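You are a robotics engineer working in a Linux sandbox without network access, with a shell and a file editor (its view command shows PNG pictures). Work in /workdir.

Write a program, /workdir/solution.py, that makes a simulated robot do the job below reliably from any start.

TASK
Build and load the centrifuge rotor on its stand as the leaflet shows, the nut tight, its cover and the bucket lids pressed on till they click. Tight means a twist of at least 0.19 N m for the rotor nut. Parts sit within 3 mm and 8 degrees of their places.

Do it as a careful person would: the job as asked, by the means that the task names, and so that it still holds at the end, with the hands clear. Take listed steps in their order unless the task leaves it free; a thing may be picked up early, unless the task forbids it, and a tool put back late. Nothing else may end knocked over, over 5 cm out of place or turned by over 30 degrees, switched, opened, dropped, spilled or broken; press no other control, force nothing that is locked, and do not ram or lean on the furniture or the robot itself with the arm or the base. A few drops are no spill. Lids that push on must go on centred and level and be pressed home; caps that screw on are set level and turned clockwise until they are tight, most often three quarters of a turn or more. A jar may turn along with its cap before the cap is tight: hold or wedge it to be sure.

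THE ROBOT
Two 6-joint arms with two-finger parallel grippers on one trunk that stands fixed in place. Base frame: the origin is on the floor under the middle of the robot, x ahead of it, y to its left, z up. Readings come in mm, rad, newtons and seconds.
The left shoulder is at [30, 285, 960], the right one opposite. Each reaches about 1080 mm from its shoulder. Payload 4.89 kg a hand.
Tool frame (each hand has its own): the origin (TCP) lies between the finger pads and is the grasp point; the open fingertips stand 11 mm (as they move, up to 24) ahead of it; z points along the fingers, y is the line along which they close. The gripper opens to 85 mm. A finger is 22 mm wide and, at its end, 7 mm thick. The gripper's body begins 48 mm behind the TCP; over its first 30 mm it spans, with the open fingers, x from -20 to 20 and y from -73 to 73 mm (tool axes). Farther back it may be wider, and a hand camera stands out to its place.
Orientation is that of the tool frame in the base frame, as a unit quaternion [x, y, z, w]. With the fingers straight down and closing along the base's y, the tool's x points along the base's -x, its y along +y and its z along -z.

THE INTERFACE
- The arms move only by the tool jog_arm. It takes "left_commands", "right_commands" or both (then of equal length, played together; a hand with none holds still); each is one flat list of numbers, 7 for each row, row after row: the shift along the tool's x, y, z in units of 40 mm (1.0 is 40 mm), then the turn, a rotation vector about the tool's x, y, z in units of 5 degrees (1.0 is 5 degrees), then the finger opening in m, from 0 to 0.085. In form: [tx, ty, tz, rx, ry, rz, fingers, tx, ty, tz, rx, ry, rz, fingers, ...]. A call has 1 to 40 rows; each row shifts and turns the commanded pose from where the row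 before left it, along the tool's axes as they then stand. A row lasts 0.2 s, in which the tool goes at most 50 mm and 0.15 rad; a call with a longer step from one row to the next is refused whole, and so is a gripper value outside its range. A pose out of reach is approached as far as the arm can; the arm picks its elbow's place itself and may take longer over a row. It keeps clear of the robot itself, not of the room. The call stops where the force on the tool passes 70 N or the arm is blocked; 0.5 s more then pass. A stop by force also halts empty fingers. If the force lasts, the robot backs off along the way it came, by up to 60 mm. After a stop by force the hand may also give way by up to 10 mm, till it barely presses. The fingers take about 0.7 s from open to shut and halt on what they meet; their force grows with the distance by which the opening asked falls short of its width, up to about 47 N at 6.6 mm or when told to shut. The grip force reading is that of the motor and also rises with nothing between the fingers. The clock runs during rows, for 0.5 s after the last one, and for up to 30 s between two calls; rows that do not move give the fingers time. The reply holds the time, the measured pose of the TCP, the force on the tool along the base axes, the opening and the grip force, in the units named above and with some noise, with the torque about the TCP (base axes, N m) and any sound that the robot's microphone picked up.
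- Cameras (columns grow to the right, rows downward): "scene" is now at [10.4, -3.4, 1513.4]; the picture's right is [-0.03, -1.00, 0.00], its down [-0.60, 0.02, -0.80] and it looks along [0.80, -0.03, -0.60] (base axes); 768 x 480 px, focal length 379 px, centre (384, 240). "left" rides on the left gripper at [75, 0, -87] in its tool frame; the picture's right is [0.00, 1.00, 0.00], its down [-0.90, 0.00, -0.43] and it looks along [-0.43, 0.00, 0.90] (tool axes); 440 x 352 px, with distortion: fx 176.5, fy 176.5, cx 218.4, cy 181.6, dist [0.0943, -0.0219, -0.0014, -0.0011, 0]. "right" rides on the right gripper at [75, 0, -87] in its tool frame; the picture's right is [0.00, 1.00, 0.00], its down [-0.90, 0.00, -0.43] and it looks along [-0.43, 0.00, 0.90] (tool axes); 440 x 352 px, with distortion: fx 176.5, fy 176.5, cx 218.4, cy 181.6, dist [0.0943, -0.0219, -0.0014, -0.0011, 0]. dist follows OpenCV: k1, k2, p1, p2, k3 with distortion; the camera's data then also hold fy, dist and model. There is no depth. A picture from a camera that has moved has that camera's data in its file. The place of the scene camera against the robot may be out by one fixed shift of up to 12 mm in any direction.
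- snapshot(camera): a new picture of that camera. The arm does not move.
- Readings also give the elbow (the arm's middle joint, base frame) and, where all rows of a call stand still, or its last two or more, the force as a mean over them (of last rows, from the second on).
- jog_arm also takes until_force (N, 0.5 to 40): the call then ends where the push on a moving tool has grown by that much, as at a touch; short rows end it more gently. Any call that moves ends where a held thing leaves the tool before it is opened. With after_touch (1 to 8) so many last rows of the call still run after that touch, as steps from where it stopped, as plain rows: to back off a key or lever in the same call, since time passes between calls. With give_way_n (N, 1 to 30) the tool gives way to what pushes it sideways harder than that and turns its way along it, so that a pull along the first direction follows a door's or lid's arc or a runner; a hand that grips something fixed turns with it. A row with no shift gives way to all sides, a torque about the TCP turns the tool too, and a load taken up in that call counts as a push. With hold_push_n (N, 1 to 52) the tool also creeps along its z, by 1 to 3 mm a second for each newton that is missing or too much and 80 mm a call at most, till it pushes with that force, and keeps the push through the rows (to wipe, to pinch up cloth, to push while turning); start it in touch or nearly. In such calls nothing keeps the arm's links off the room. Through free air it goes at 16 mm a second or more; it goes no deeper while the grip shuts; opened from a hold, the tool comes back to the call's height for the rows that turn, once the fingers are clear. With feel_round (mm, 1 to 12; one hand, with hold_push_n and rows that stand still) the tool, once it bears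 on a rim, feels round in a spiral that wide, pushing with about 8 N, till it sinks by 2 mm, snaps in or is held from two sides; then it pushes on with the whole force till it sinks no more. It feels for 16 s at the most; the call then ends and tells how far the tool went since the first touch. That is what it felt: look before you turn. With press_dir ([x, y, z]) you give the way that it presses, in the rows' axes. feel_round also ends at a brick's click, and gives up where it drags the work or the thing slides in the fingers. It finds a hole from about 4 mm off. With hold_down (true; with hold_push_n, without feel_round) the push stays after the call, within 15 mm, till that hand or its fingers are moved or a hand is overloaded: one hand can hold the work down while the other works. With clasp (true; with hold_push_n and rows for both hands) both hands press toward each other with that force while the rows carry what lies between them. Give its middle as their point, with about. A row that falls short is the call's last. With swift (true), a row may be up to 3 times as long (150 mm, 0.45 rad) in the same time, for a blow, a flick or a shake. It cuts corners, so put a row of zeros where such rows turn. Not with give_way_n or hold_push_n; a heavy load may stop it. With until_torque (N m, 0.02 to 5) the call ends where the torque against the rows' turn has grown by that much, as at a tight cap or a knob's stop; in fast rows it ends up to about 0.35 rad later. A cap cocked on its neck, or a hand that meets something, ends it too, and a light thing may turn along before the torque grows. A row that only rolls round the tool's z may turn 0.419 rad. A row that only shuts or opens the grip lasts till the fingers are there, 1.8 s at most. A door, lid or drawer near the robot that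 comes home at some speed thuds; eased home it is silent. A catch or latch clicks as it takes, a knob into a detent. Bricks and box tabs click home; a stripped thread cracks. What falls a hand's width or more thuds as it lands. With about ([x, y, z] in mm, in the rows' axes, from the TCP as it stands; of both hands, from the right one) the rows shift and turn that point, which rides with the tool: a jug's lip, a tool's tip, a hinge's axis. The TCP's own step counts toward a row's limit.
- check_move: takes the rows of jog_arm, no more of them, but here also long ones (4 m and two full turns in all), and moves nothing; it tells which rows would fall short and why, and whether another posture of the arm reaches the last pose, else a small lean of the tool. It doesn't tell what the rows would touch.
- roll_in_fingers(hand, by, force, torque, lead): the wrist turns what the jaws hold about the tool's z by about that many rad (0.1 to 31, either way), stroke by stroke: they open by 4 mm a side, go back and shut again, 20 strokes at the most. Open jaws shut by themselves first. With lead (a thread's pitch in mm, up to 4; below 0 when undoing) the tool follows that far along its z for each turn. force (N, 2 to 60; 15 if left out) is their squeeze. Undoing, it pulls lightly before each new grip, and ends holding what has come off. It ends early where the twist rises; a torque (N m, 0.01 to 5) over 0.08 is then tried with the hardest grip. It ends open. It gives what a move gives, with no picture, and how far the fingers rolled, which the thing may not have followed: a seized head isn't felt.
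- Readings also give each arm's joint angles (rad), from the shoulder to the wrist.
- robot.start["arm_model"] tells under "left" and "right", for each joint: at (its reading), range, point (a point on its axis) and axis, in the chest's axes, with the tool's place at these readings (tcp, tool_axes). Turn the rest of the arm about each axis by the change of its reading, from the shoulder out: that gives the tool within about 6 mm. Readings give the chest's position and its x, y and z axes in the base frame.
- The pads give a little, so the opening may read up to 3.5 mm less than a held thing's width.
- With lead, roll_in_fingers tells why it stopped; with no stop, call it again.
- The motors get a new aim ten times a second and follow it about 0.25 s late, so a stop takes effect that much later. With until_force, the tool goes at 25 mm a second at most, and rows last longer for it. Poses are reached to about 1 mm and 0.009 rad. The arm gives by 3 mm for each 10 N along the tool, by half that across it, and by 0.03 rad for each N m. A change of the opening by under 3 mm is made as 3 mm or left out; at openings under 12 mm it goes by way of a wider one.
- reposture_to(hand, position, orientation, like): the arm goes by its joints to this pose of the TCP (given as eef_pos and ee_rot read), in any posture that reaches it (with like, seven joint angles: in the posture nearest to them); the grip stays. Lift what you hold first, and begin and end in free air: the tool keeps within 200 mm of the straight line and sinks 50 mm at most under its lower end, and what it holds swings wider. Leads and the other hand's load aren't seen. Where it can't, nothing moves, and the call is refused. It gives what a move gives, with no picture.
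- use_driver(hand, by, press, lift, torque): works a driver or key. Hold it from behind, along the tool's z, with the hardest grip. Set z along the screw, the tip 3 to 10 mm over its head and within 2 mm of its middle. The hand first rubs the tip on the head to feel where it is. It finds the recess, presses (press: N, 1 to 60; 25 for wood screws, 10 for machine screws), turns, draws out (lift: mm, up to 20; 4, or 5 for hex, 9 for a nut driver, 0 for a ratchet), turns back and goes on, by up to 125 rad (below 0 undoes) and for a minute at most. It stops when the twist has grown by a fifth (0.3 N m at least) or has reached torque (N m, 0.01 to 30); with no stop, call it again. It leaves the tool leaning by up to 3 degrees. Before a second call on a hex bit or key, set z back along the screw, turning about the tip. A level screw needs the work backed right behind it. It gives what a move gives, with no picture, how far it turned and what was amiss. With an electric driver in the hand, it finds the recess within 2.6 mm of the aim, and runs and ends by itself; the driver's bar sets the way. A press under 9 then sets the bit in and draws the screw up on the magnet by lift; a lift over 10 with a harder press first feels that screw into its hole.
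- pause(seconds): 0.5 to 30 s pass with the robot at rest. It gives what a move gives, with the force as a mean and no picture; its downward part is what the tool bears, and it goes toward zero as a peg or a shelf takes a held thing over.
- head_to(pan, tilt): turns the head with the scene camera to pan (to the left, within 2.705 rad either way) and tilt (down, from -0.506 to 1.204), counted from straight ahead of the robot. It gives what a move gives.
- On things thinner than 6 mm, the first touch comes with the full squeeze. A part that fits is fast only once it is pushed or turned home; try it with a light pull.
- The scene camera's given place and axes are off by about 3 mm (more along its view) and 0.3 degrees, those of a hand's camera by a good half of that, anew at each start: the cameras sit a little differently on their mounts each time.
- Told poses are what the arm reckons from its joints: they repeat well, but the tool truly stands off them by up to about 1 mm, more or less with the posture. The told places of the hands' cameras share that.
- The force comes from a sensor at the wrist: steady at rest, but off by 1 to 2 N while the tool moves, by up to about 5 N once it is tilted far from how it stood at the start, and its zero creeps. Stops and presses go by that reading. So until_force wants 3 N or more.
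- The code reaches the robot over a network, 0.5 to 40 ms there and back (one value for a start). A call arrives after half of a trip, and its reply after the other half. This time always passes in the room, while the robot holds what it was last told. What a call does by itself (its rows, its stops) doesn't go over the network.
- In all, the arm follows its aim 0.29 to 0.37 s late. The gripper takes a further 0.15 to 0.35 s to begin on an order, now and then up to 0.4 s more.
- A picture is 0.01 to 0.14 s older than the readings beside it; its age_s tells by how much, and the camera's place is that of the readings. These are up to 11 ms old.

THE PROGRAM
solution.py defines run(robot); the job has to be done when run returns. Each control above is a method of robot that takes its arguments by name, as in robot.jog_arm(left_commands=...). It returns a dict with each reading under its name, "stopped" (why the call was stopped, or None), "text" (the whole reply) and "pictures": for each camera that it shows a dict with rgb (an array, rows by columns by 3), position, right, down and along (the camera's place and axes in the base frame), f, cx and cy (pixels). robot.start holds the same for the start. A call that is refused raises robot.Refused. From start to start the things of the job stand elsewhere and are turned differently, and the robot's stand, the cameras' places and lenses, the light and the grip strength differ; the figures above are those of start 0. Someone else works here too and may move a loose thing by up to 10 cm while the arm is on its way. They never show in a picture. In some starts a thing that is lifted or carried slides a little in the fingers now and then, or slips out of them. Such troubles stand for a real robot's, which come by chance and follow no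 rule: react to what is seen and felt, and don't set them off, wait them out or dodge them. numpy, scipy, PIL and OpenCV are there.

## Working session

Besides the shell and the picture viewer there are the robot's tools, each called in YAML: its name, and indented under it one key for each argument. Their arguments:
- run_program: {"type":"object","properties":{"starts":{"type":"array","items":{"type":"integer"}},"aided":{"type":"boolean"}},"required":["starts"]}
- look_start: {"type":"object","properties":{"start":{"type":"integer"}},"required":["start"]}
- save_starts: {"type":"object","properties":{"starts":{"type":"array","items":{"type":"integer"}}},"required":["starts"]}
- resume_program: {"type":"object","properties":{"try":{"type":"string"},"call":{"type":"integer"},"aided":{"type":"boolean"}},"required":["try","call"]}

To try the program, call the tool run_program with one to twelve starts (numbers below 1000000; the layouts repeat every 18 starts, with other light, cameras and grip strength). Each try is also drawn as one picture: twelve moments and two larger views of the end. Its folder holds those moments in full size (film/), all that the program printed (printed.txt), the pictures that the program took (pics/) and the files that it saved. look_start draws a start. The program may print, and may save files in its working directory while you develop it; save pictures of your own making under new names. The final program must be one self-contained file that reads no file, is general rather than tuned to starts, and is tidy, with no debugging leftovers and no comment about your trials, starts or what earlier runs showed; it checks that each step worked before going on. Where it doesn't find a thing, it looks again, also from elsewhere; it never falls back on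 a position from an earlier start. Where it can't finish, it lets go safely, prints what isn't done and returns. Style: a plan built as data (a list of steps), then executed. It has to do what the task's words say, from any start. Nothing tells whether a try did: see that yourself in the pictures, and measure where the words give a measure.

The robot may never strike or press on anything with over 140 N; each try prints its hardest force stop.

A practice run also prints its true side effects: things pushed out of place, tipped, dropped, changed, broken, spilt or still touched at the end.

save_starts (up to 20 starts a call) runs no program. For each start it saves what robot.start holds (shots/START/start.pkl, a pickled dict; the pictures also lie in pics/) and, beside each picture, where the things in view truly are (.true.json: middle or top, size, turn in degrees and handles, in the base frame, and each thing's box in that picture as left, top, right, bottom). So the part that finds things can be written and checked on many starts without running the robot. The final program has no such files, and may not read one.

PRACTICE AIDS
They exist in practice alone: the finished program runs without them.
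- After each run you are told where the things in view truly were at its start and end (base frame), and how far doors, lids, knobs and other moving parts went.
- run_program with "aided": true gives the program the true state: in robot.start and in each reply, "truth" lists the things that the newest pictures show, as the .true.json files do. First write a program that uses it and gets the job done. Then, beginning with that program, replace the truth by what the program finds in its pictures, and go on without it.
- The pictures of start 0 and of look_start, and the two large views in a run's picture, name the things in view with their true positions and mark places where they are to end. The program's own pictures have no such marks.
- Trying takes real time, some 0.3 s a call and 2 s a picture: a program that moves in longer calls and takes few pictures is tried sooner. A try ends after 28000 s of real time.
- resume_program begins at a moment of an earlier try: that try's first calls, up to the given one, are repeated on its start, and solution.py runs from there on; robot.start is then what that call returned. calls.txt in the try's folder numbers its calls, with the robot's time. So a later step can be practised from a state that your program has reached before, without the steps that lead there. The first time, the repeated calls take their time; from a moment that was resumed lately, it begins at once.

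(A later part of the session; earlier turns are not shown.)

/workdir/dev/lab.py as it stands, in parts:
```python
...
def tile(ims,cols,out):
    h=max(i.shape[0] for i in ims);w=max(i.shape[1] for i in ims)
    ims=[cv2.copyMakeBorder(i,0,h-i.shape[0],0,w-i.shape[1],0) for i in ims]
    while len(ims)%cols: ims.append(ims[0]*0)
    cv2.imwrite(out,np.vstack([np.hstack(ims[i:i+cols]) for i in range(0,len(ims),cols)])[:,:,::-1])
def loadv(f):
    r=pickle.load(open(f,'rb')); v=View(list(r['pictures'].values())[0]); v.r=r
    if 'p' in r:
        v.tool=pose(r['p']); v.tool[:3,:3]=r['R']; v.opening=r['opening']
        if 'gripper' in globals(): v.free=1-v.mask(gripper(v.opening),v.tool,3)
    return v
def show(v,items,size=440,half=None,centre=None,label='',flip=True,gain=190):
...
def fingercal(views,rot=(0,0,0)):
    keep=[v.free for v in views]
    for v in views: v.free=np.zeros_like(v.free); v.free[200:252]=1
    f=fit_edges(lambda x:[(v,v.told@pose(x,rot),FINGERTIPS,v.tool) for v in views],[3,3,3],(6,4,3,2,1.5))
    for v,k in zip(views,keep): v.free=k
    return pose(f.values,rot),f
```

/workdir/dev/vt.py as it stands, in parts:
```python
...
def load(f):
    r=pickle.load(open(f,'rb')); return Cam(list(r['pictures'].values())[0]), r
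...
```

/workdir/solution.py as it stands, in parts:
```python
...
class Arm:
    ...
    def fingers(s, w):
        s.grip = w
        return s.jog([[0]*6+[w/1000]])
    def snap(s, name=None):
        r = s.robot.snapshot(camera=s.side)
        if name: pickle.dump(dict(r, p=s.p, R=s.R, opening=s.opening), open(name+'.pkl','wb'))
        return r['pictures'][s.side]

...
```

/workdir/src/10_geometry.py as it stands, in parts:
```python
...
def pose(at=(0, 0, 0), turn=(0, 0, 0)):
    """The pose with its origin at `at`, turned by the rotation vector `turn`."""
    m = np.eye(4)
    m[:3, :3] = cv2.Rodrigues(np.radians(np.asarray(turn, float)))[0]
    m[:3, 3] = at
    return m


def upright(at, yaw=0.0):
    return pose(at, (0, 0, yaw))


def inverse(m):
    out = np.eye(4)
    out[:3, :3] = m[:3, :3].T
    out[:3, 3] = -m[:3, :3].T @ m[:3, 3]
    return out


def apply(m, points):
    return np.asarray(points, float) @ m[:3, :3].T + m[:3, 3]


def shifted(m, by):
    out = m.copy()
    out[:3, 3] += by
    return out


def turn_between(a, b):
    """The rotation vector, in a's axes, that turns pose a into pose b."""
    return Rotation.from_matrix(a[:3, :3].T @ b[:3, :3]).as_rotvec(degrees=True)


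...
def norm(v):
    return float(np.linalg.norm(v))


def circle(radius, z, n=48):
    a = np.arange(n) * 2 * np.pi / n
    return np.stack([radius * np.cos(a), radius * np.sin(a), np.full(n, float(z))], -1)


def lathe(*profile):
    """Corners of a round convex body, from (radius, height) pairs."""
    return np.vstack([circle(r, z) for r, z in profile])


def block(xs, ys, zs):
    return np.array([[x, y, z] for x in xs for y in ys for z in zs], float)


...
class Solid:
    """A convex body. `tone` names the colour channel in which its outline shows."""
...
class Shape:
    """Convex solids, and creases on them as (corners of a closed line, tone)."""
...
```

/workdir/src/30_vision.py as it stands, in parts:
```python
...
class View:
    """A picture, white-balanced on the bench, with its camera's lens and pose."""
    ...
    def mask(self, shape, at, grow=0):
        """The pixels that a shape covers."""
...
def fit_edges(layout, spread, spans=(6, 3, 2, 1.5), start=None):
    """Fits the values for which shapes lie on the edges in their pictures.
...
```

View /workdir/tmp/a.png

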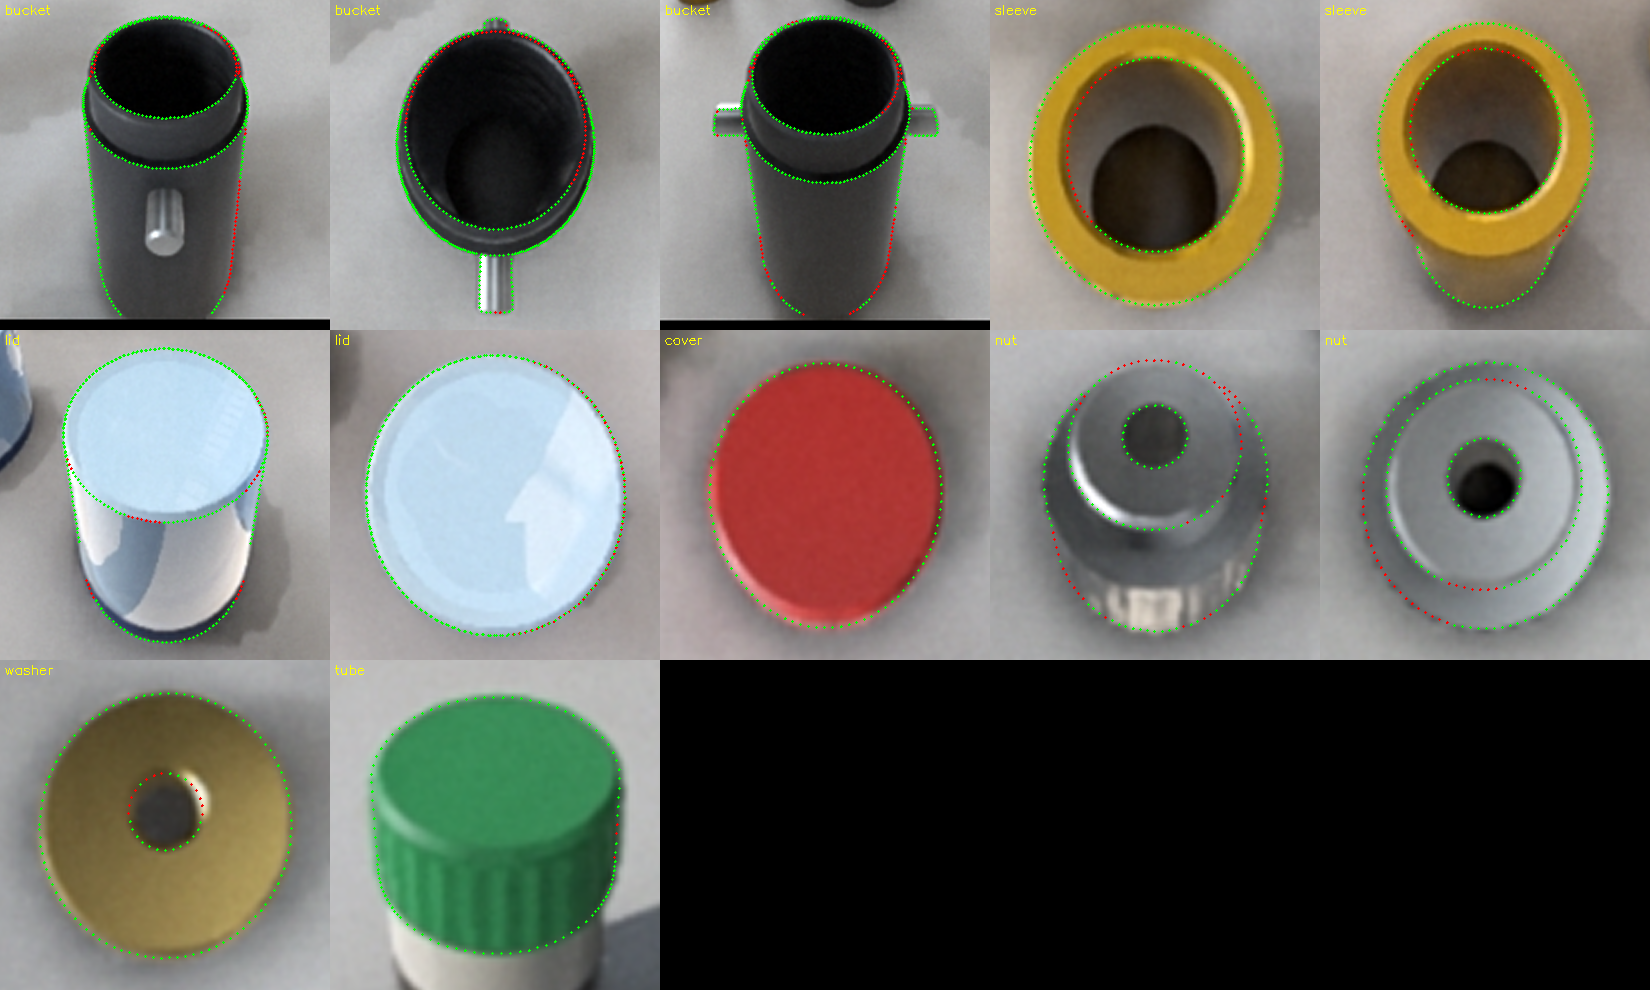

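```bash
cd /workdir; cat > src/20_parts.py <<'EOF'


# --------------------------------------------------------------------- parts
# A part's frame has its origin in the middle of its foot and z along its axis.

def trunnion(y0, y1):
    return np.vstack([circle(3.5, y, 16)[:, [0, 2, 1]] + [0, 0, PIN_HEIGHT] for y in (y0, y1)])


def fork_arm(side, quarter):
    """One arm of a rotor fork, as the solids before and behind its notch."""
    ys = (side * 23.5, side * 31.5)
    turn = upright((0, 0, 0), 90 * quarter)
    pieces = [block((31.5, 59), ys, (0, 22)),
              block((59, 72), ys, (0, 10)),
              np.vstack([block((70.5, 82), ys, (5, 18)), block((73, 77), ys, (0, 22))])]
    return [Solid(apply(turn, piece)) for piece in pieces]


def fork_top(side, quarter):
    y0, y1 = sorted((side * 23.5, side * 31.5))
    return apply(upright((0, 0, 0), 90 * quarter), [[31.5, y0, 22], [58.5, y0, 22], [58.5, y1, 22], [31.5, y1, 22]])


def square(half, z):
    return np.array([[half, half, z], [-half, half, z], [-half, -half, z], [half, -half, z]], float)


PIN_HEIGHT = 56.4
FORK_ARMS = [(side, quarter) for side in (-1, 1) for quarter in range(4)]

STAND = Shape(
    [Solid(np.vstack([square(80.3, 0), square(80.3, 8), square(79.3, 9)]), "dark"),
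     Solid(lathe((22.2, 9), (22.2, 15))), Solid(lathe((14.2, 9), (14.2, 66))),
     Solid(block((-7, 7), (-7, 7), (66, 80))), Solid(lathe((4, 66), (4, 113), (3, 114)), "any")],
    [(circle(22.2, 15.2), "light"), (circle(14.2, 66), "any")])
ROTOR = Shape(
    [Solid(block((-31.5, 31.5), (-31.5, 31.5), (0, 22))), Solid(lathe((18, 22), (18, 31), (17, 32)))]
    + [solid for arm in FORK_ARMS for solid in fork_arm(*arm)],
    [(circle(4.6, 32), "dark"), (circle(17.5, 31.8), "any"), (square(31.5, 22), "any")]
    + [(fork_top(*arm), "any") for arm in FORK_ARMS])
WASHER = Shape([Solid(lathe((15.5, 0), (16, 1), (16, 5), (15.2, 6)), "yellow")])
NUT = Shape([Solid(lathe((15, 0), (15, 13)), "any"), Solid(lathe((11.2, 13), (11.2, 20), (10.4, 21)))],
            [(circle(4.2, 21), "dark"), (circle(11, 20.6), "any")])
COVER = Shape([Solid(lathe((14.5, 0), (14.5, 11.5), (13, 13)), "red")])
BUCKET = Shape(
    [Solid(lathe((20.5, 0), (22, 2), (22.4, 67.8)), "dark"), Solid(lathe((20.2, 67.8), (20.2, 77), (19.5, 78)), "dark"),
     Solid(trunnion(22, 31), "any"), Solid(trunnion(-22, -31), "any")],
    [(circle(18.8, 78), "dark")])
SLEEVE = Shape([Solid(lathe((16.4, 0), (17.4, 1.5), (17.4, 41.3)), "yellow"),
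                Solid(lathe((20.3, 41.3), (20.3, 46.5)), "yellow")])
TUBE = Shape([Solid(lathe((5, 0), (12.5, 14), (12.5, 92))), Solid(lathe((14.7, 92), (14.7, 104), (13.8, 105)), "green")],
             [(circle(14.7, 92), "green")])
LID = Shape([Solid(lathe((24, 0), (24, 47), (23.5, 47.7)), "any")], [(circle(23.8, 47.5), "blue")])


def fingertip(opening):
    """How far the fingertips stand ahead of the TCP at this opening."""
    return -32.5 + math.sqrt(56.5 ** 2 - (opening / 2 - 6.5) ** 2)


def gripper(opening):
    half, tip = opening / 2, fingertip(opening)
    solids = [Solid(block((-22, 22), (-38, 38), (-90, -48))), Solid(lathe((38, -242), (38, -62))),
              Solid(block((30, 100), (-20, 20), (-135, -90)))]
    for s in (-1, 1):
        solids += [Solid(block((-11, 11), (s * half, s * (half + 8)), (tip, tip - 38))),
                   Solid(np.vstack([block((-8, 8), (s * half, s * (half + 11)), (tip - 10,)),
                                    block((-8, 8), (s * half, s * (half + 15)), (tip - 38,))])),
                   Solid(np.vstack([block((-19, 19), (s * (half + 2), s * (half + 16)), (tip - 36,)),
                                    block((-19, 19), (s * (half + 2), s * (half + 30)), (tip - 52,)),
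                                    block((-19, 19), (s * 12, s * max(half + 30, 52)), (-75,))]))]
    return Shape(solids)


FINGERTIPS = Shape(
    [Solid(block((-10.5, 8.5), (s * 42.6, s * 51.1), (10.6, -25.5)), "dark") for s in (-1, 1)]
    + [Solid(np.vstack([block((-3.6, 9.7), (s * 44.6, s * 53.7), (-3, -25.5)),
                        block((-3.6, 9.7), (s * 44.6, s * 51), (0.9,))]), "dark") for s in (-1, 1)])
EOF
cat > src/40_hand.py <<'EOF'


# ---------------------------------------------------------------------- arms

FINGERS_DOWN = pose(turn=(0, 180, 0))
CAMERA_IN_TOOL = np.array([75.0, 0.0, -87.0])
OPEN = 85.0


def tool_pose(at, heading, lean):
    """Fingers down and leaning toward `heading`, closing along a level line."""
    return upright(at, heading) @ pose(turn=(0, -lean, 0)) @ FINGERS_DOWN


def viewpoint(target, distance, heading, lean, off_axis=10.0):
    """The tool pose whose camera sees the target, `off_axis` degrees further from the fingers."""
    tool = tool_pose((0, 0, 0), heading, lean)
    a = math.radians(25.4 - off_axis)
    return shifted(tool, target - apply(tool, CAMERA_IN_TOOL + distance * np.array([-math.sin(a), 0, math.cos(a)])))


def between(a, b, step, turn):
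    """Poses from a (left out) to b along a straight line."""
    shift, rotation = b[:3, 3] - a[:3, 3], turn_between(a, b)
    n = max(1, math.ceil(norm(shift) / step), math.ceil(norm(rotation) / turn))
    return [shifted(a, shift * k / n) @ pose(turn=rotation * k / n) for k in range(1, n + 1)]


class Hand:
    """One arm with its gripper and camera. Every move is reckoned from the measured pose."""

    def __init__(self, robot, side):
        self.robot, self.side = robot, side
        self.sign = 1 if side == "left" else -1
        self.shoulder = np.add(robot.start["chest position"], robot.start["arm_model"][side]["point"][0])
        self.camera_fix = np.eye(4)
        self.read(robot.start)
        self.asked = min(self.opening, OPEN)

    def read(self, reply):
        self.pose = pose(reply[self.side + "_eef_pos"], Rotation.from_quat(reply[self.side + "_ee_rot"]).as_rotvec(True))
        self.opening = reply[self.side + "_opening"]
        self.force = np.array(reply[self.side + "_wrist_force"])
        self.torque = np.array(reply[self.side + "_wrist_torque"])
        self.stopped = reply["stopped"]
        self.text = reply["text"]

    @property
    def place(self):
        return self.pose[:3, 3]

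    def slack(self, tool):
        """What the arm has to spare at this pose: mm of stretch, or degrees of its nearest joint limit."""
        mirror = np.array([1, self.sign, 1])
        x, z = tool[:3, 0] * mirror, tool[:3, 2] * mirror
        wrist = (tool[:3, 3] - self.shoulder) * mirror - 242 * z
        out = math.sqrt(max(wrist[0] ** 2 + wrist[1] ** 2 - 134 ** 2, 1.0))
        unpan = pose(turn=(0, 0, -math.degrees(math.atan2(wrist[1], wrist[0]) + math.atan2(134, out))))[:3, :3]
        x, z = unpan @ x, unpan @ z
        bend, pitch = math.degrees(math.acos(np.clip(-z[1], -1, 1))), math.atan2(-z[0], -z[2])
        stretch = math.hypot(out - 100 * math.cos(pitch), wrist[2] + 100 * math.sin(pitch))
        x = (pose(turn=(-bend, 0, 0)) @ pose(turn=(0, -math.degrees(pitch), 0)))[:3, :3] @ x
        roll = math.degrees(math.atan2(x[2], -x[0]))
        return min(816.5 - stretch, stretch - 300, 170 - abs(roll), 70 - abs(bend - 90))

    def jog(self, poses, still=2, **options):
        """One row to each pose, then rows at rest. Tells whether all of them ran."""
        rows, last = [], self.pose
        for tool in list(poses) + [None] * still:
            tool = last if tool is None else tool
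            rows.append([*(inverse(last) @ tool)[:3, 3] / 40, *turn_between(last, tool) / 5, self.asked / 1000])
            last = tool
        for first in range(0, len(rows), 40):
            flat = [float(v) for row in rows[first:first + 40] for v in row]
            self.read(self.robot.jog_arm(**{self.side + "_commands": flat}, **options))
            if self.stopped:
                return False
        return True

    def move(self, *waypoints, step=35.0, turn=6.0, still=2, **options):
        poses = [self.pose]
        for waypoint in waypoints:
            poses += between(poses[-1], waypoint, step, turn)
        return self.jog(poses[1:], still, **options)

    def trim(self, goal, within=0.25):
        """Takes out what the arm is left off its goal after a move through free air."""
        for _ in range(3):
            if norm(goal[:3, 3] - self.place) < within and norm(turn_between(self.pose, goal)) < within:
                break
            self.move(goal, step=5)

    def set_fingers(self, opening):
        self.asked = float(np.clip(opening, 0, OPEN))
        self.jog([], still=1)

    def look(self):
        view = View(self.robot.snapshot(camera=self.side)["pictures"][self.side])
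        view.pose = view.told @ self.camera_fix
        view.tool, view.opening = self.pose, self.opening
        view.free = 1 - view.mask(gripper(self.opening), self.pose, 3)
        return view
EOF
cat > dev/collect.py <<'EOF'

import pickle
np.set_printoptions(suppress=True,precision=2,linewidth=170)
def run(robot):
    L,R=Hand(robot,'left'),Hand(robot,'right')
    data={}; truth={}
    def snap(h,name):
        r=robot.snapshot(camera=h.side if h else 'scene')
        data[name]=dict(pictures=dict(r['pictures']),truth=r.get('truth'))
        if h: data[name].update(p=h.place,R=h.pose[:3,:3],opening=h.opening)
        for t in r.get('truth',[]): truth[(t['name'],tuple(t['centre']))]=t
    park={h:tool_pose([450,450*h.sign,1250],0,0) for h in (L,R)}
    for h in (L,R): h.move(park[h])
    robot.head_to(pan=0,tilt=0.6); snap(None,'scene')
    S=np.array([822,48,900.])
    def visit(h,name,T):
        if h.slack(T)<4: print(name,'unreachable',h.slack(T)); return
        z=max(h.place[2],T[2,3],1075)
        h.move(shifted(h.pose,UP*(z-h.place[2])),shifted(T,UP*(z-T[2,3])),T,still=3); snap(h,name)
    def hover(h,kind,k,top,lean):
        ts=[t for key,t in sorted(truth.items()) if t['name']==kind]
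        if len(ts)<=k: return
        t=ts[k]; c=np.array(t['centre']); c[2]=t['foot_top_z'][1]
        hd=np.degrees(np.arctan2(*(c-h.shoulder)[1::-1]))
        visit(h,'hover_'+kind.replace(' ','_')+str(k),tool_pose(c+UP*top,hd,lean))
    for k,(hd,ln) in enumerate([(-25,15),(-65,25),(10,30)]): visit(L,'calL%d'%k,viewpoint(S+UP*50,210,hd,ln,5))
    visit(L,'survL0',tool_pose([770,300,1130],0,5)); visit(L,'survL1',tool_pose([700,80,1100],0,0))
    hover(L,'centrifuge rotor',0,50,8); hover(L,'clamp washer',0,50,0); hover(L,'rotor nut',0,45,0); hover(L,'nut cover',0,45,0); hover(L,'crude oil tube',1,45,25)
    L.move(shifted(L.pose,UP*50),park[L])
    for k,(hd,ln) in enumerate([(30,20),(65,28),(0,32)]): visit(R,'calR%d'%k,viewpoint(S+UP*50,210,hd,ln,5))
    visit(R,'survR0',tool_pose([860,-250,1160],5,15)); visit(R,'survR1',tool_pose([740,-230,1160],0,0))
    hover(R,'rotor bucket',0,45,28); hover(R,'rotor bucket',3,45,30); hover(R,'tube sleeve',1,45,28); hover(R,'bucket lid',1,45,28)
    pickle.dump((data,list(truth.values())),open('data.pkl','wb'))
EOF
cat src/*.py dev/collect.py > solution.py
```

```text
(no output)
```

run_program:
  starts: [7,13,2]
  aided: true

```text
start 7: the program ran to its end; ended at 78 s after 41 calls; force stops 0; side effects: none; picture: runs/006_start7/film.png
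truly, at the start (base frame, mm): centrifuge rotor middle [703.0, 262.0, 916.0], turned -93.0 degrees; clamp washer middle [590.0, 84.0, 903.0], turned -78.0 degrees; rotor bucket middle [876.0, -138.0, 939.0], turned -71.0 degrees; tube sleeve middle [727.0, -137.0, 923.0], turned -84.0 degrees; crude oil tube middle [930.0, 411.0, 956.0], turned -117.0 degrees; rotor bucket middle [892.0, -208.0, 939.0], turned -93.0 degrees; tube sleeve middle [732.0, -220.0, 923.0], turned -81.0 degrees; crude oil tube middle [905.0, 361.0, 956.0], turned -117.0 degrees; rotor bucket middle [861.0, -300.0, 939.0], turned -111.0 degrees; tube sleeve middle [808.0, -210.0, 923.0], turned -84.0 degrees; crude oil tube middle [879.0, 311.0, 956.0], turned -117.0 degrees; rotor bucket middle [957.0, -312.0, 939.0], turned -109.0 degrees; tube sleeve middle [853.0, -397.0, 923.0], turned -127.0 degrees; crude oil tube middle [854.0, 261.0, 956.0], turned -117.0 degrees; rotor nut middle [690.0, -1.0, 910.0], turned -96.0 degrees; nut cover middle [612.0, -22.0, 906.0], turned -53.0 degrees
truly, at the end (base frame, mm): centrifuge rotor middle [703.0, 262.0, 916.0], turned -93.0 degrees; clamp washer middle [590.0, 84.0, 903.0], turned -78.0 degrees; rotor bucket middle [876.0, -138.0, 939.0], turned -71.0 degrees; tube sleeve middle [727.0, -137.0, 923.0], turned -84.0 degrees; crude oil tube middle [930.0, 411.0, 956.0], turned -117.0 degrees; rotor bucket middle [892.0, -208.0, 939.0], turned -93.0 degrees; tube sleeve middle [732.0, -220.0, 923.0], turned -81.0 degrees; crude oil tube middle [905.0, 361.0, 956.0], turned -117.0 degrees; rotor bucket middle [861.0, -300.0, 939.0], turned -111.0 degrees; tube sleeve middle [808.0, -210.0, 923.0], turned -84.0 degrees; crude oil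 tube middle [879.0, 311.0, 956.0], turned -117.0 degrees; tube sleeve middle [853.0, -397.0, 923.0], turned -127.0 degrees; crude oil tube middle [854.0, 261.0, 956.0], turned -117.0 degrees; rotor nut middle [690.0, -1.0, 910.0], turned -96.0 degrees; nut cover middle [612.0, -22.0, 906.0], turned -53.0 degrees; bucket lid middle [594.0, -115.0, 924.0], turned -88.0 degrees

start 13: the program ran to its end; ended at 78 s after 41 calls; force stops 0; side effects: none; picture: runs/006_start13/film.png
truly, at the start (base frame, mm): centrifuge rotor middle [693.0, 269.0, 916.0], turned -103.0 degrees; clamp washer middle [690.0, 41.0, 903.0], turned -94.0 degrees; rotor bucket middle [878.0, -121.0, 939.0], turned -46.0 degrees; tube sleeve middle [752.0, -125.0, 923.0], turned -114.0 degrees; crude oil tube middle [873.0, 395.0, 956.0], turned -68.0 degrees; rotor bucket middle [844.0, -205.0, 939.0], turned -104.0 degrees; tube sleeve middle [740.0, -229.0, 923.0], turned -100.0 degrees; crude oil tube middle [894.0, 343.0, 956.0], turned -68.0 degrees; rotor bucket middle [840.0, -275.0, 939.0], turned -89.0 degrees; tube sleeve middle [738.0, -315.0, 923.0], turned -104.0 degrees; crude oil tube middle [916.0, 291.0, 956.0], turned -68.0 degrees; rotor bucket middle [872.0, -399.0, 939.0], turned -101.0 degrees; tube sleeve middle [762.0, -425.0, 923.0], turned -74.0 degrees; crude oil tube middle [937.0, 240.0, 956.0], turned -68.0 degrees; rotor nut middle [727.0, -56.0, 910.0], turned -121.0 degrees; nut cover middle [659.0, -43.0, 906.0], turned -95.0 degrees
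truly, at the end (base frame, mm): centrifuge rotor middle [693.0, 269.0, 916.0], turned -103.0 degrees; clamp washer middle [690.0, 41.0, 903.0], turned -94.0 degrees; rotor bucket middle [878.0, -121.0, 939.0], turned -46.0 degrees; tube sleeve middle [752.0, -125.0, 923.0], turned -114.0 degrees; crude oil tube middle [873.0, 395.0, 956.0], turned -68.0 degrees; rotor bucket middle [844.0, -205.0, 939.0], turned -104.0 degrees; tube sleeve middle [740.0, -229.0, 923.0], turned -100.0 degrees; crude oil tube middle [894.0, 343.0, 956.0], turned -68.0 degrees; rotor bucket middle [840.0, -275.0, 939.0], turned -89.0 degrees; tube sleeve middle [738.0, -315.0, 923.0], turned -104.0 degrees; crude oil tube middle [916.0, 291.0, 956.0], turned -68.0 degrees; rotor bucket middle [872.0, -399.0, 939.0], turned -101.0 degrees; tube sleeve middle [762.0, -425.0, 923.0], turned -74.0 degrees; crude oil tube middle [937.0, 240.0, 956.0], turned -68.0 degrees; rotor nut middle [727.0, -56.0, 910.0], turned -121.0 degrees; nut cover middle [659.0, -43.0, 906.0], turned -95.0 degrees

start 2: the program ran to its end; ended at 82 s after 41 calls; force stops 0; side effects: none; picture: runs/006_start2/film.png
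truly, at the start (base frame, mm): centrifuge rotor middle [691.0, 295.0, 916.0], turned -85.0 degrees; clamp washer middle [755.0, 165.0, 903.0], turned -90.0 degrees; rotor bucket middle [928.0, -133.0, 939.0], turned -121.0 degrees; tube sleeve middle [827.0, -141.0, 923.0], turned -84.0 degrees; crude oil tube middle [862.0, 414.0, 956.0], turned -79.0 degrees; rotor bucket middle [854.0, -237.0, 939.0], turned -89.0 degrees; tube sleeve middle [766.0, -184.0, 923.0], turned -93.0 degrees; crude oil tube middle [872.0, 359.0, 956.0], turned -79.0 degrees; rotor bucket middle [977.0, -269.0, 939.0], turned -98.0 degrees; tube sleeve middle [706.0, -313.0, 923.0], turned -111.0 degrees; crude oil tube middle [883.0, 304.0, 956.0], turned -79.0 degrees; rotor bucket middle [860.0, -342.0, 939.0], turned -122.0 degrees; tube sleeve middle [728.0, -413.0, 923.0], turned -103.0 degrees; crude oil tube middle [893.0, 249.0, 956.0], turned -79.0 degrees; rotor nut middle [594.0, 56.0, 910.0], turned -110.0 degrees; nut cover middle [621.0, -84.0, 906.0], turned -89.0 degrees
truly, at the end (base frame, mm): centrifuge rotor middle [691.0, 295.0, 916.0], turned -85.0 degrees; clamp washer middle [755.0, 165.0, 903.0], turned -90.0 degrees; rotor bucket middle [928.0, -133.0, 939.0], turned -121.0 degrees; tube sleeve middle [827.0, -141.0, 923.0], turned -84.0 degrees; crude oil tube middle [862.0, 414.0, 956.0], turned -79.0 degrees; rotor bucket middle [854.0, -237.0, 939.0], turned -89.0 degrees; tube sleeve middle [766.0, -184.0, 923.0], turned -93.0 degrees; crude oil tube middle [872.0, 359.0, 956.0], turned -79.0 degrees; rotor bucket middle [977.0, -269.0, 939.0], turned -98.0 degrees; tube sleeve middle [706.0, -313.0, 923.0], turned -111.0 degrees; crude oil tube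 middle [883.0, 304.0, 956.0], turned -79.0 degrees; rotor bucket middle [860.0, -342.0, 939.0], turned -122.0 degrees; tube sleeve middle [728.0, -413.0, 923.0], turned -103.0 degrees; crude oil tube middle [893.0, 249.0, 956.0], turned -79.0 degrees; rotor nut middle [594.0, 56.0, 910.0], turned -110.0 degrees; nut cover middle [621.0, -84.0, 906.0], turned -89.0 degrees
```

```bash
ls /workdir/runs
```

```text
002_start1
003_start0
004_start0
005_start0
006_start13
006_start2
006_start7
```

```bash
cd /workdir; cat >> dev/lab.py <<'EOF'
def loaddata(d):
    data,truth=pickle.load(open(d+'/data.pkl','rb')); V={}
    for k,r in data.items():
        v=View(list(r['pictures'].values())[0]); v.raw=list(r['pictures'].values())[0]['rgb']; v.name=k
        if 'p' in r:
            v.tool=pose(r['p']); v.tool[:3,:3]=r['R']; v.opening=r['opening']; v.free=1-v.mask(gripper(v.opening),v.tool,3)
        V[k]=v
    return V,truth
EOF
python3 - <<'EOF'
import sys; sys.path.insert(0,'dev')
from lab import *
ims=[]
for s in (7,13,2):
    V,truth=loaddata(f'runs/006_start{s}')
    for k in ['survL0','survL1','survR0','survR1']:
        v=V[k]; im=v.raw.copy()
        if s==13: im[cv2.Canny(v.free*255,50,100)>0]=(255,0,255)
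        ims.append(im[::-1,::-1])
tile(ims,4,'tmp/a.png')
EOF
```

```text
(no output)
```

View /workdir/tmp/a.png

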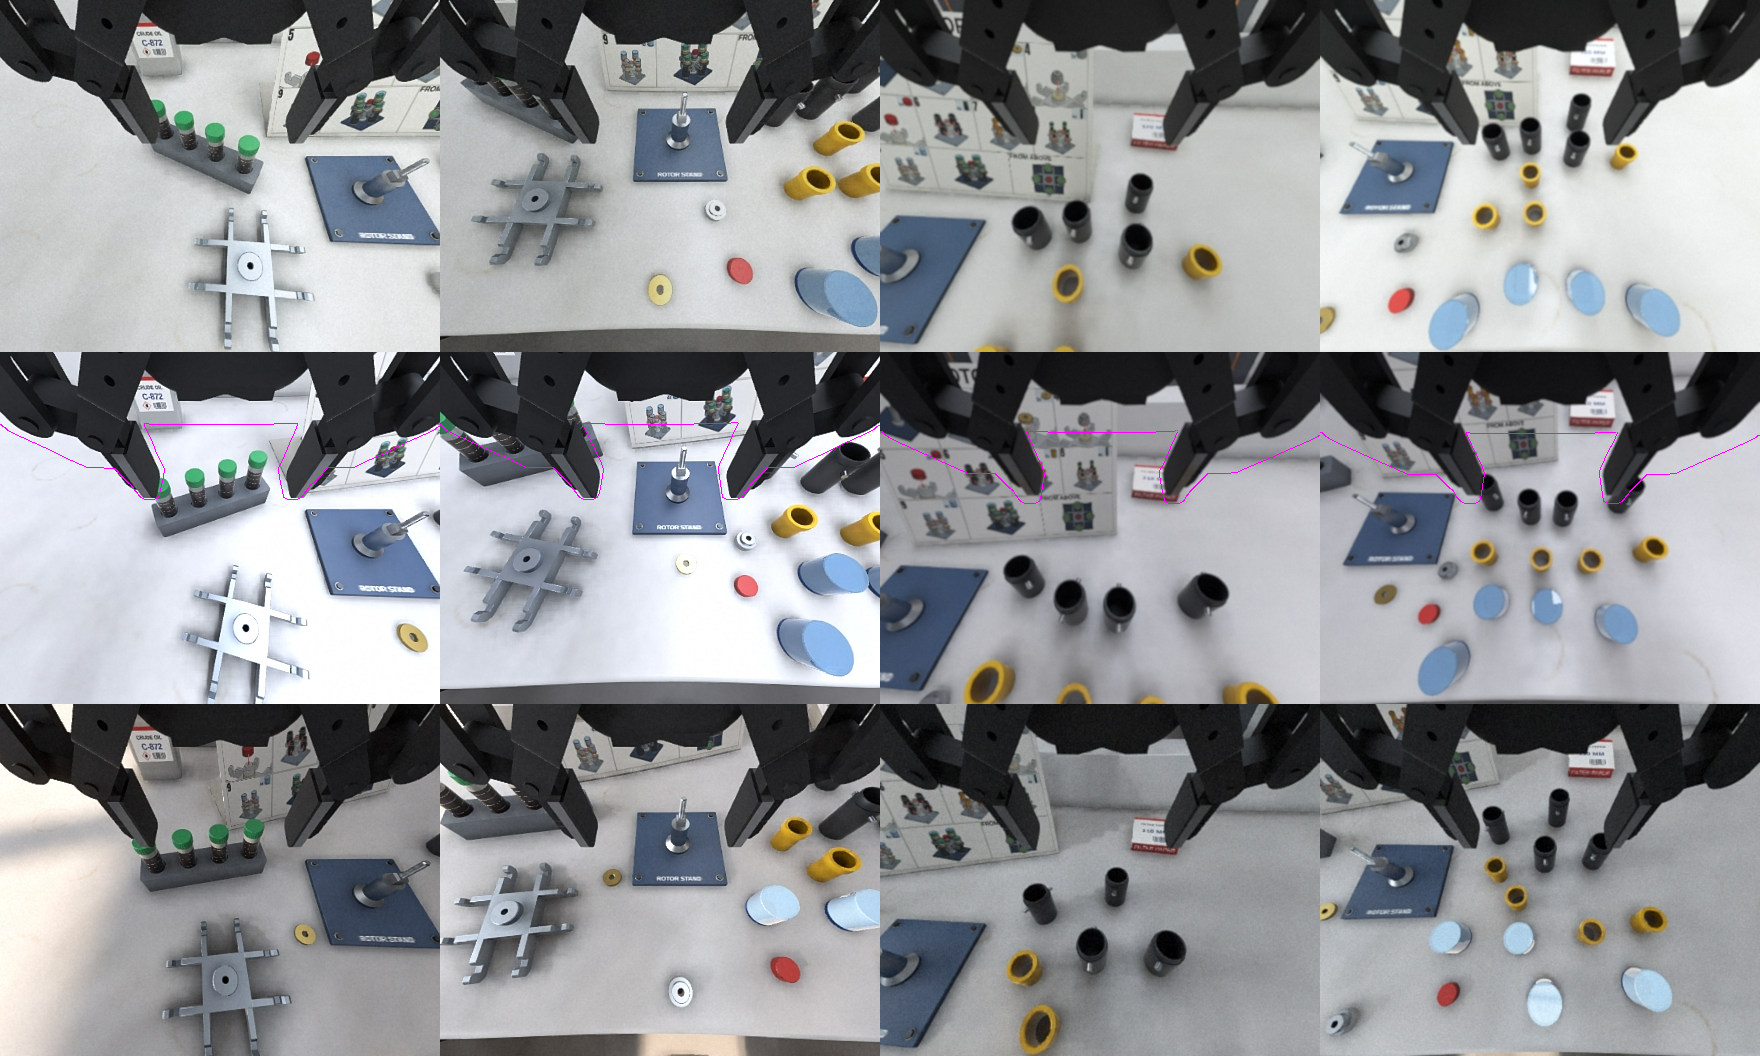

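```bash
cd /workdir; cat > tmp/t.py <<'EOF'
import sys,copy; sys.path.insert(0,'dev')
from lab import *
ims=[]
for s in (7,13,2):
    V,truth=loaddata(f'runs/006_start{s}')
    for side,names in (('L',['calL0','calL1','calL2','survL0','survL1']),('R',['calR0','calR1','calR2','survR0','survR1'])):
        for k in names:
            c,f=fingercal([V[k]]); print(s,k,V[k].opening,f.values,round(f.support,2),round(f.scatter,2),end=' | ')
            if k in('calL0','survR1') and s!=2:
                v=copy.copy(V[k]); v.free=np.zeros_like(v.free); v.free[200:252]=1
                for cu in (145,295): ims.append(show(v,[(FINGERTIPS,v.tool)],half=36,centre=np.array([cu,236]),gain=250,size=300))
        print()
tile(ims,4,'tmp/a.png')
EOF
time python3 tmp/t.py | sed 's/| /\n/g' | awk 'NF' | head -20
```

```text
7 calL0 85.0 [1.   0.   1.61] 0.81 0.25 
7 calL1 85.0 [0.17 0.59 1.67] 0.85 0.29 
7 calL2 85.0 [1.84 0.57 1.65] 1.0 0.21 
7 survL0 85.0 [1.55 0.13 2.02] 0.97 0.23 
7 survL1 85.0 [1.76 0.16 1.99] 0.9 0.24 
7 calR0 85.0 [-0.4   1.45  0.69] 0.97 0.26 
7 calR1 85.0 [-0.86  1.18  0.36] 0.92 0.26 
7 calR2 85.0 [-0.03  1.09  0.74] 0.96 0.29 
7 survR0 85.0 [-0.17  1.45  0.79] 0.97 0.29 
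7 survR1 85.0 [-0.41  1.54  0.93] 0.91 0.29 
13 calL0 85.2 [-0.51  2.99 -2.1 ] 0.39 0.35 
13 calL1 85.2 [-1.39  1.27 -6.23] 0.44 0.26 
13 calL2 85.2 [-0.47  4.01 -0.41] 0.38 0.34 
13 survL0 85.2 [-0.45  3.68 -1.08] 0.5 0.35 
13 survL1 85.2 [1.77 4.17 2.95] 0.59 0.28 
13 calR0 85.2 [ 1.03 -1.   -3.25] 0.96 0.29 
13 calR1 85.2 [ 1.38 -1.31 -3.13] 0.9 0.27 
13 calR2 85.2 [ 0.6  -1.24 -3.22] 0.99 0.28 
13 survR0 85.2 [ 0.5  -1.32 -3.28] 0.94 0.3 
13 survR1 85.2 [ 0.6  -1.62 -2.87] 0.76 0.29 
real	0m2.697s
user	0m2.576s
sys	0m0.205s
```

View /workdir/tmp/a.png

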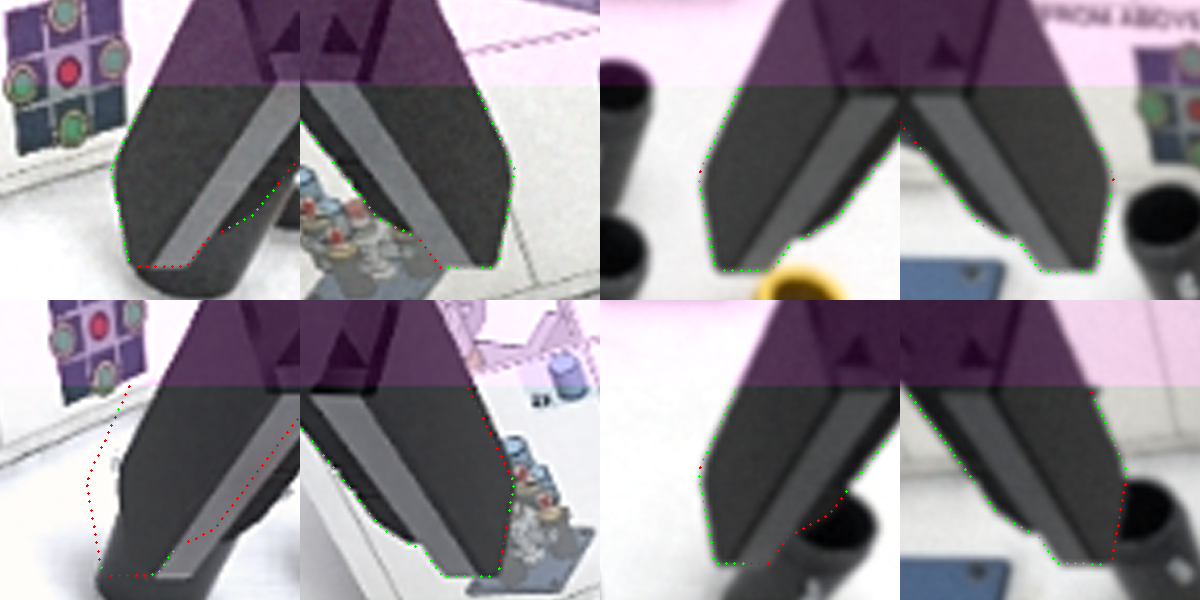

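```bash
cd /workdir; cat > tmp/t.py <<'EOF'
import sys,copy; sys.path.insert(0,'dev')
from lab import *
for s in (7,2):
    V,truth=loaddata(f'runs/006_start{s}')
    for side,names in (('L',['calL0','calL1','calL2','survL0','survL1','hover_rotor_nut0','hover_crude_oil_tube1']),('R',['calR0','calR1','calR2','survR0','survR1'])):
        m0=inverse(V[names[0]].tool)@V[names[0]].told
        for k in names:
            v=V[k]; m=inverse(v.tool)@v.told
            v.tool=v.told@inverse(m0)
            c,f=fingercal([v]); out=[]
            for sl in (slice(0,220),slice(220,440)):
                w=copy.copy(v); w.free=np.zeros_like(v.free); w.free[200:252,sl]=1
                g=fit_edges(lambda x:[(w,w.told@c,FINGERTIPS,w.tool@pose([x[0],x[1],0]))],[3,3],(3,2,1.5)); out+=[g.values[1]+c[0,3]*-1]
            print(s,k[:8],m[:3,3],turn_between(m0,m),f.values,round(f.support,2),np.array(out))
EOF
python3 tmp/t.py
```

```text
7 calL0 [ 73.61  -0.2  -86.55] [0. 0. 0.] [1.   0.   1.61] 0.81 [-0.99 -1.01]
7 calL1 [ 74.24   0.8  -86.28] [-0.07 -0.04  0.1 ] [1.01 0.01 1.63] 0.85 [-0.98 -0.99]
7 calL2 [ 74.07  -0.73 -86.5 ] [ 0.07 -0.16 -0.02] [1.   0.   1.58] 0.99 [-0.96 -0.99]
7 survL0 [ 73.87  -0.6  -86.91] [ 0.03 -0.1  -0.06] [1.01 0.02 1.57] 0.97 [-0.96 -0.98]
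7 survL1 [ 73.85  -0.87 -86.89] [ 0.05 -0.04 -0.03] [1.02 0.03 1.62] 0.9 [-0.99 -1.02]
7 hover_ro [ 73.52   0.35 -86.8 ] [-0.03 -0.14 -0.06] [0.99 0.05 1.54] 0.91 [-0.99 -1.06]
7 hover_cr [ 73.86  -0.6  -86.21] [-0.01 -0.19 -0.08] [1.03 0.03 1.55] 0.98 [-0.99 -1.02]
7 calR0 [ 75.38   0.26 -87.63] [0. 0. 0.] [-0.4   1.45  0.69] 0.97 [0.51 0.53]
7 calR1 [ 75.04   0.92 -87.46] [-0.04 -0.13 -0.04] [-0.41  1.44  0.72] 0.92 [0.59 0.56]
7 calR2 [ 75.14   0.09 -87.76] [-0.08 -0.09  0.01] [-0.39  1.54  0.61] 0.94 [0.47 0.53]
7 survR0 [ 75.59   0.13 -87.47] [-0.13 -0.04 -0.  ] [-0.38  1.43  0.73] 0.97 [0.39 0.46]
7 survR1 [ 75.62   0.41 -87.75] [-0.05 -0.06  0.03] [-0.42  1.47  0.67] 0.91 [0.45 0.54]
2 calL0 [ 75.12  -1.95 -86.6 ] [0. 0. 0.] [1.95 1.07 2.18] 0.81 [-1.81 -1.94]
2 calL1 [ 74.05  -1.13 -86.45] [-0.01 -0.07 -0.01] [1.98 1.04 2.24] 0.87 [-1.87 -1.96]
2 calL2 [ 76.08  -1.57 -87.19] [ 0.08 -0.03  0.  ] [1.96 1.08 2.08] 0.91 [-1.88 -1.88]
2 survL0 [ 75.86  -2.29 -86.98] [-0.02  0.04 -0.07] [1.94 1.05 2.2 ] 0.94 [-1.85 -1.89]
2 survL1 [ 76.    -1.57 -86.9 ] [ 0.04 -0.07 -0.03] [1.93 1.08 2.16] 0.95 [-1.88 -1.91]
2 hover_ro [ 74.9   -1.63 -86.73] [-0.06 -0.05 -0.08] [1.94 1.05 2.18] 1.0 [-1.86 -1.92]
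2 hover_cr [ 75.94  -1.86 -87.46] [ 0.05 -0.12 -0.08] [1.94 1.01 2.18] 0.97 [-1.9  -1.95]
2 calR0 [ 74.34   0.6  -87.82] [0. 0. 0.] [-0.1   0.26  0.06] 0.96 [0.11 0.14]
2 calR1 [ 74.53  -0.37 -87.21] [-0.13  0.06 -0.07] [-0.08  0.21  0.22] 0.93 [0.14 0.15]
2 calR2 [ 74.67   0.76 -87.45] [-0.   -0.   -0.05] [-0.11  0.32  0.06] 0.95 [0.03 0.06]
2 survR0 [ 74.72   0.55 -87.62] [ 0.03 -0.03  0.04] [-0.1   0.31  0.07] 0.85 [0.15 0.11]
2 survR1 [ 74.83   0.45 -87.65] [ 0.06  0.06 -0.03] [-0.12  0.3   0.08] 0.89 [0.11 0.12]
```

```bash
cd /workdir; cat > tmp/t.py <<'EOF'
import sys,copy; sys.path.insert(0,'dev')
from lab import *
d='runs/005_start0/'
sets=[('0L',[loadv(d+'S%02d.pkl'%k) for k in range(8)],[821,48.3,900])]
for s in (7,2):
    V,truth=loaddata(f'runs/006_start{s}')
    sets+=[(f'{s}L',[V[k] for k in ['calL0','calL1','calL2','survL0','survL1']],None),(f'{s}R',[V[k] for k in ['calR0','calR1','calR2','survR1']],None)]
for name,V,O in sets:
    ms=[inverse(v.tool)@v.told for v in V]
    m0=pose(np.mean([m[:3,3] for m in ms],0),Rotation.from_matrix([m[:3,:3] for m in ms]).mean().as_rotvec(True))
    F=[]
    for v in V:
        w=copy.copy(v); w.free=np.zeros_like(v.free); w.free[200:252]=1; F.append(w)
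    if O is None:
        best=max((fit_edges(lambda x:[(V[0],V[0].told,STAND,upright(x+[a,b,900]))],[10,10,2],(10,6,3,2)) for a in (815,835) for b in (40,60) for O in [0]),key=lambda f:f.support) if 0 else None
        c=[(fit_edges(lambda x:[(V[0],V[0].told,STAND,upright(x+[a,b,900]))],[10,10,2],(10,6,3,2)),a,b) for a in (815,835) for b in (40,60)]
        f,a,b=max(c,key=lambda c:c[0].support); O=f.values+[a,b,900]
    O=np.array(O); n=len(V)
    dd=np.array([v.told[:3,3]-(v.tool@m0)[:3,3] for v in V])
    def lay(x):
        fix=pose(x[4:7],x[7:10]); out=[]
        for i,v in enumerate(V):
            out.append((v,v.told@fix,STAND,upright(O+x[:3]+x[10+3*i:13+3*i],x[3])))
        return out+[(w,m0@fix,FINGERTIPS,np.eye(4)) for w in F[:3]]
    f=fit_edges(lay,[5,5,5,3,3,3,3,.4,.4,.4]+[1,1,1]*n,(6,4,3,2,1.5,1.5))
    print(name,O+f.values[:3],f.values[3:10],round(f.support,2),round(f.scatter,2))
    print(np.hstack([f.values[10:].reshape(-1,3),dd,f.values[10:].reshape(-1,3)-dd]))
EOF
python3 tmp/t.py
```

```text
0L [820.71  49.26 899.6 ] [-0.03 -1.68 -0.39 -1.83 -0.03  0.37  0.18] 0.93 0.26
[[-0.72  0.13 -0.06  0.1  -0.62  0.23 -0.81  0.75 -0.29]
 [-0.33  0.23 -0.26 -0.1  -0.61 -0.13 -0.24  0.83 -0.12]
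 [-0.16  0.36 -0.32  0.27 -0.77 -0.45 -0.42  1.13  0.13]
 [ 0.43  0.68  0.13  0.81  0.19 -0.21 -0.38  0.49  0.34]
 [ 0.86 -0.08  0.35  1.13 -0.37 -0.12 -0.26  0.29  0.47]
 [ 1.25 -1.65  0.48  1.63 -0.28  0.35 -0.38 -1.36  0.13]
 [-0.87  0.08 -0.25 -0.07 -1.35  0.05 -0.8   1.43 -0.3 ]
 [-0.48  0.27 -0.1   0.14 -0.43  0.29 -0.61  0.71 -0.39]]
7L [821.17  48.72 898.88] [ 0.    0.84  0.23  1.83 -0.02  0.17 -0.09] 0.93 0.21
[[ 0.2   0.59  0.05  0.34 -0.03  0.   -0.14  0.62  0.05]
 [ 0.01  0.62  0.22  0.96  0.6  -0.44 -0.95  0.02  0.65]
 [-0.09 -0.05 -0.3   0.01 -0.42 -0.19 -0.11  0.37 -0.12]
 [-0.05 -1.35 -0.41  0.04 -0.28  0.28 -0.09 -1.07 -0.69]
 [-0.    0.18  0.39  0.07 -0.55  0.27 -0.07  0.73  0.12]]
7R [821.3   50.97 898.09] [ 0.02 -0.87  0.76  0.88 -0.33  0.15 -0.15] 0.95 0.23
[[ 0.47 -0.49 -0.95  0.02 -0.17 -0.05  0.45 -0.32 -0.9 ]
 [-0.93  1.1   0.45 -0.32  0.5  -0.05 -0.61  0.6   0.5 ]
 [ 0.52 -1.56  0.65  0.08 -0.33  0.18  0.45 -1.23  0.48]
 [ 0.05  1.02 -0.08 -0.33 -0.02  0.1   0.38  1.04 -0.18]]
2L [820.74  49.01 899.83] [ 0.1   0.98  1.14  2.52 -0.09  0.31 -0.14] 0.92 0.23
[[ 0.44  0.   -0.08  0.21 -0.38 -0.14  0.23  0.38  0.06]
 [ 0.52 -0.73  0.8   1.11 -1.03  0.24 -0.59  0.3   0.56]
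 [-0.41  0.75  0.2  -0.76 -0.   -0.01  0.35  0.75  0.21]
 [-0.24 -0.6  -0.56 -0.45 -0.59  0.12  0.21 -0.02 -0.68]
 [-0.19  0.61 -0.39 -0.58  0.13  0.08  0.39  0.48 -0.47]]
2R [821.    50.95 898.99] [-0.02 -0.01  0.05  0.24 -0.29  0.06  0.08] 0.94 0.24
[[ 0.21 -0.68 -0.62  0.    0.28  0.36  0.21 -0.96 -0.97]
 [-0.21  0.54  0.45  0.75 -0.12 -0.26 -0.96  0.66  0.71]
 [ 0.26 -0.84  0.27 -0.03  0.4  -0.11  0.29 -1.23  0.38]
 [-0.2   1.07 -0.04 -0.24  0.09  0.12  0.03  0.97 -0.16]]
```

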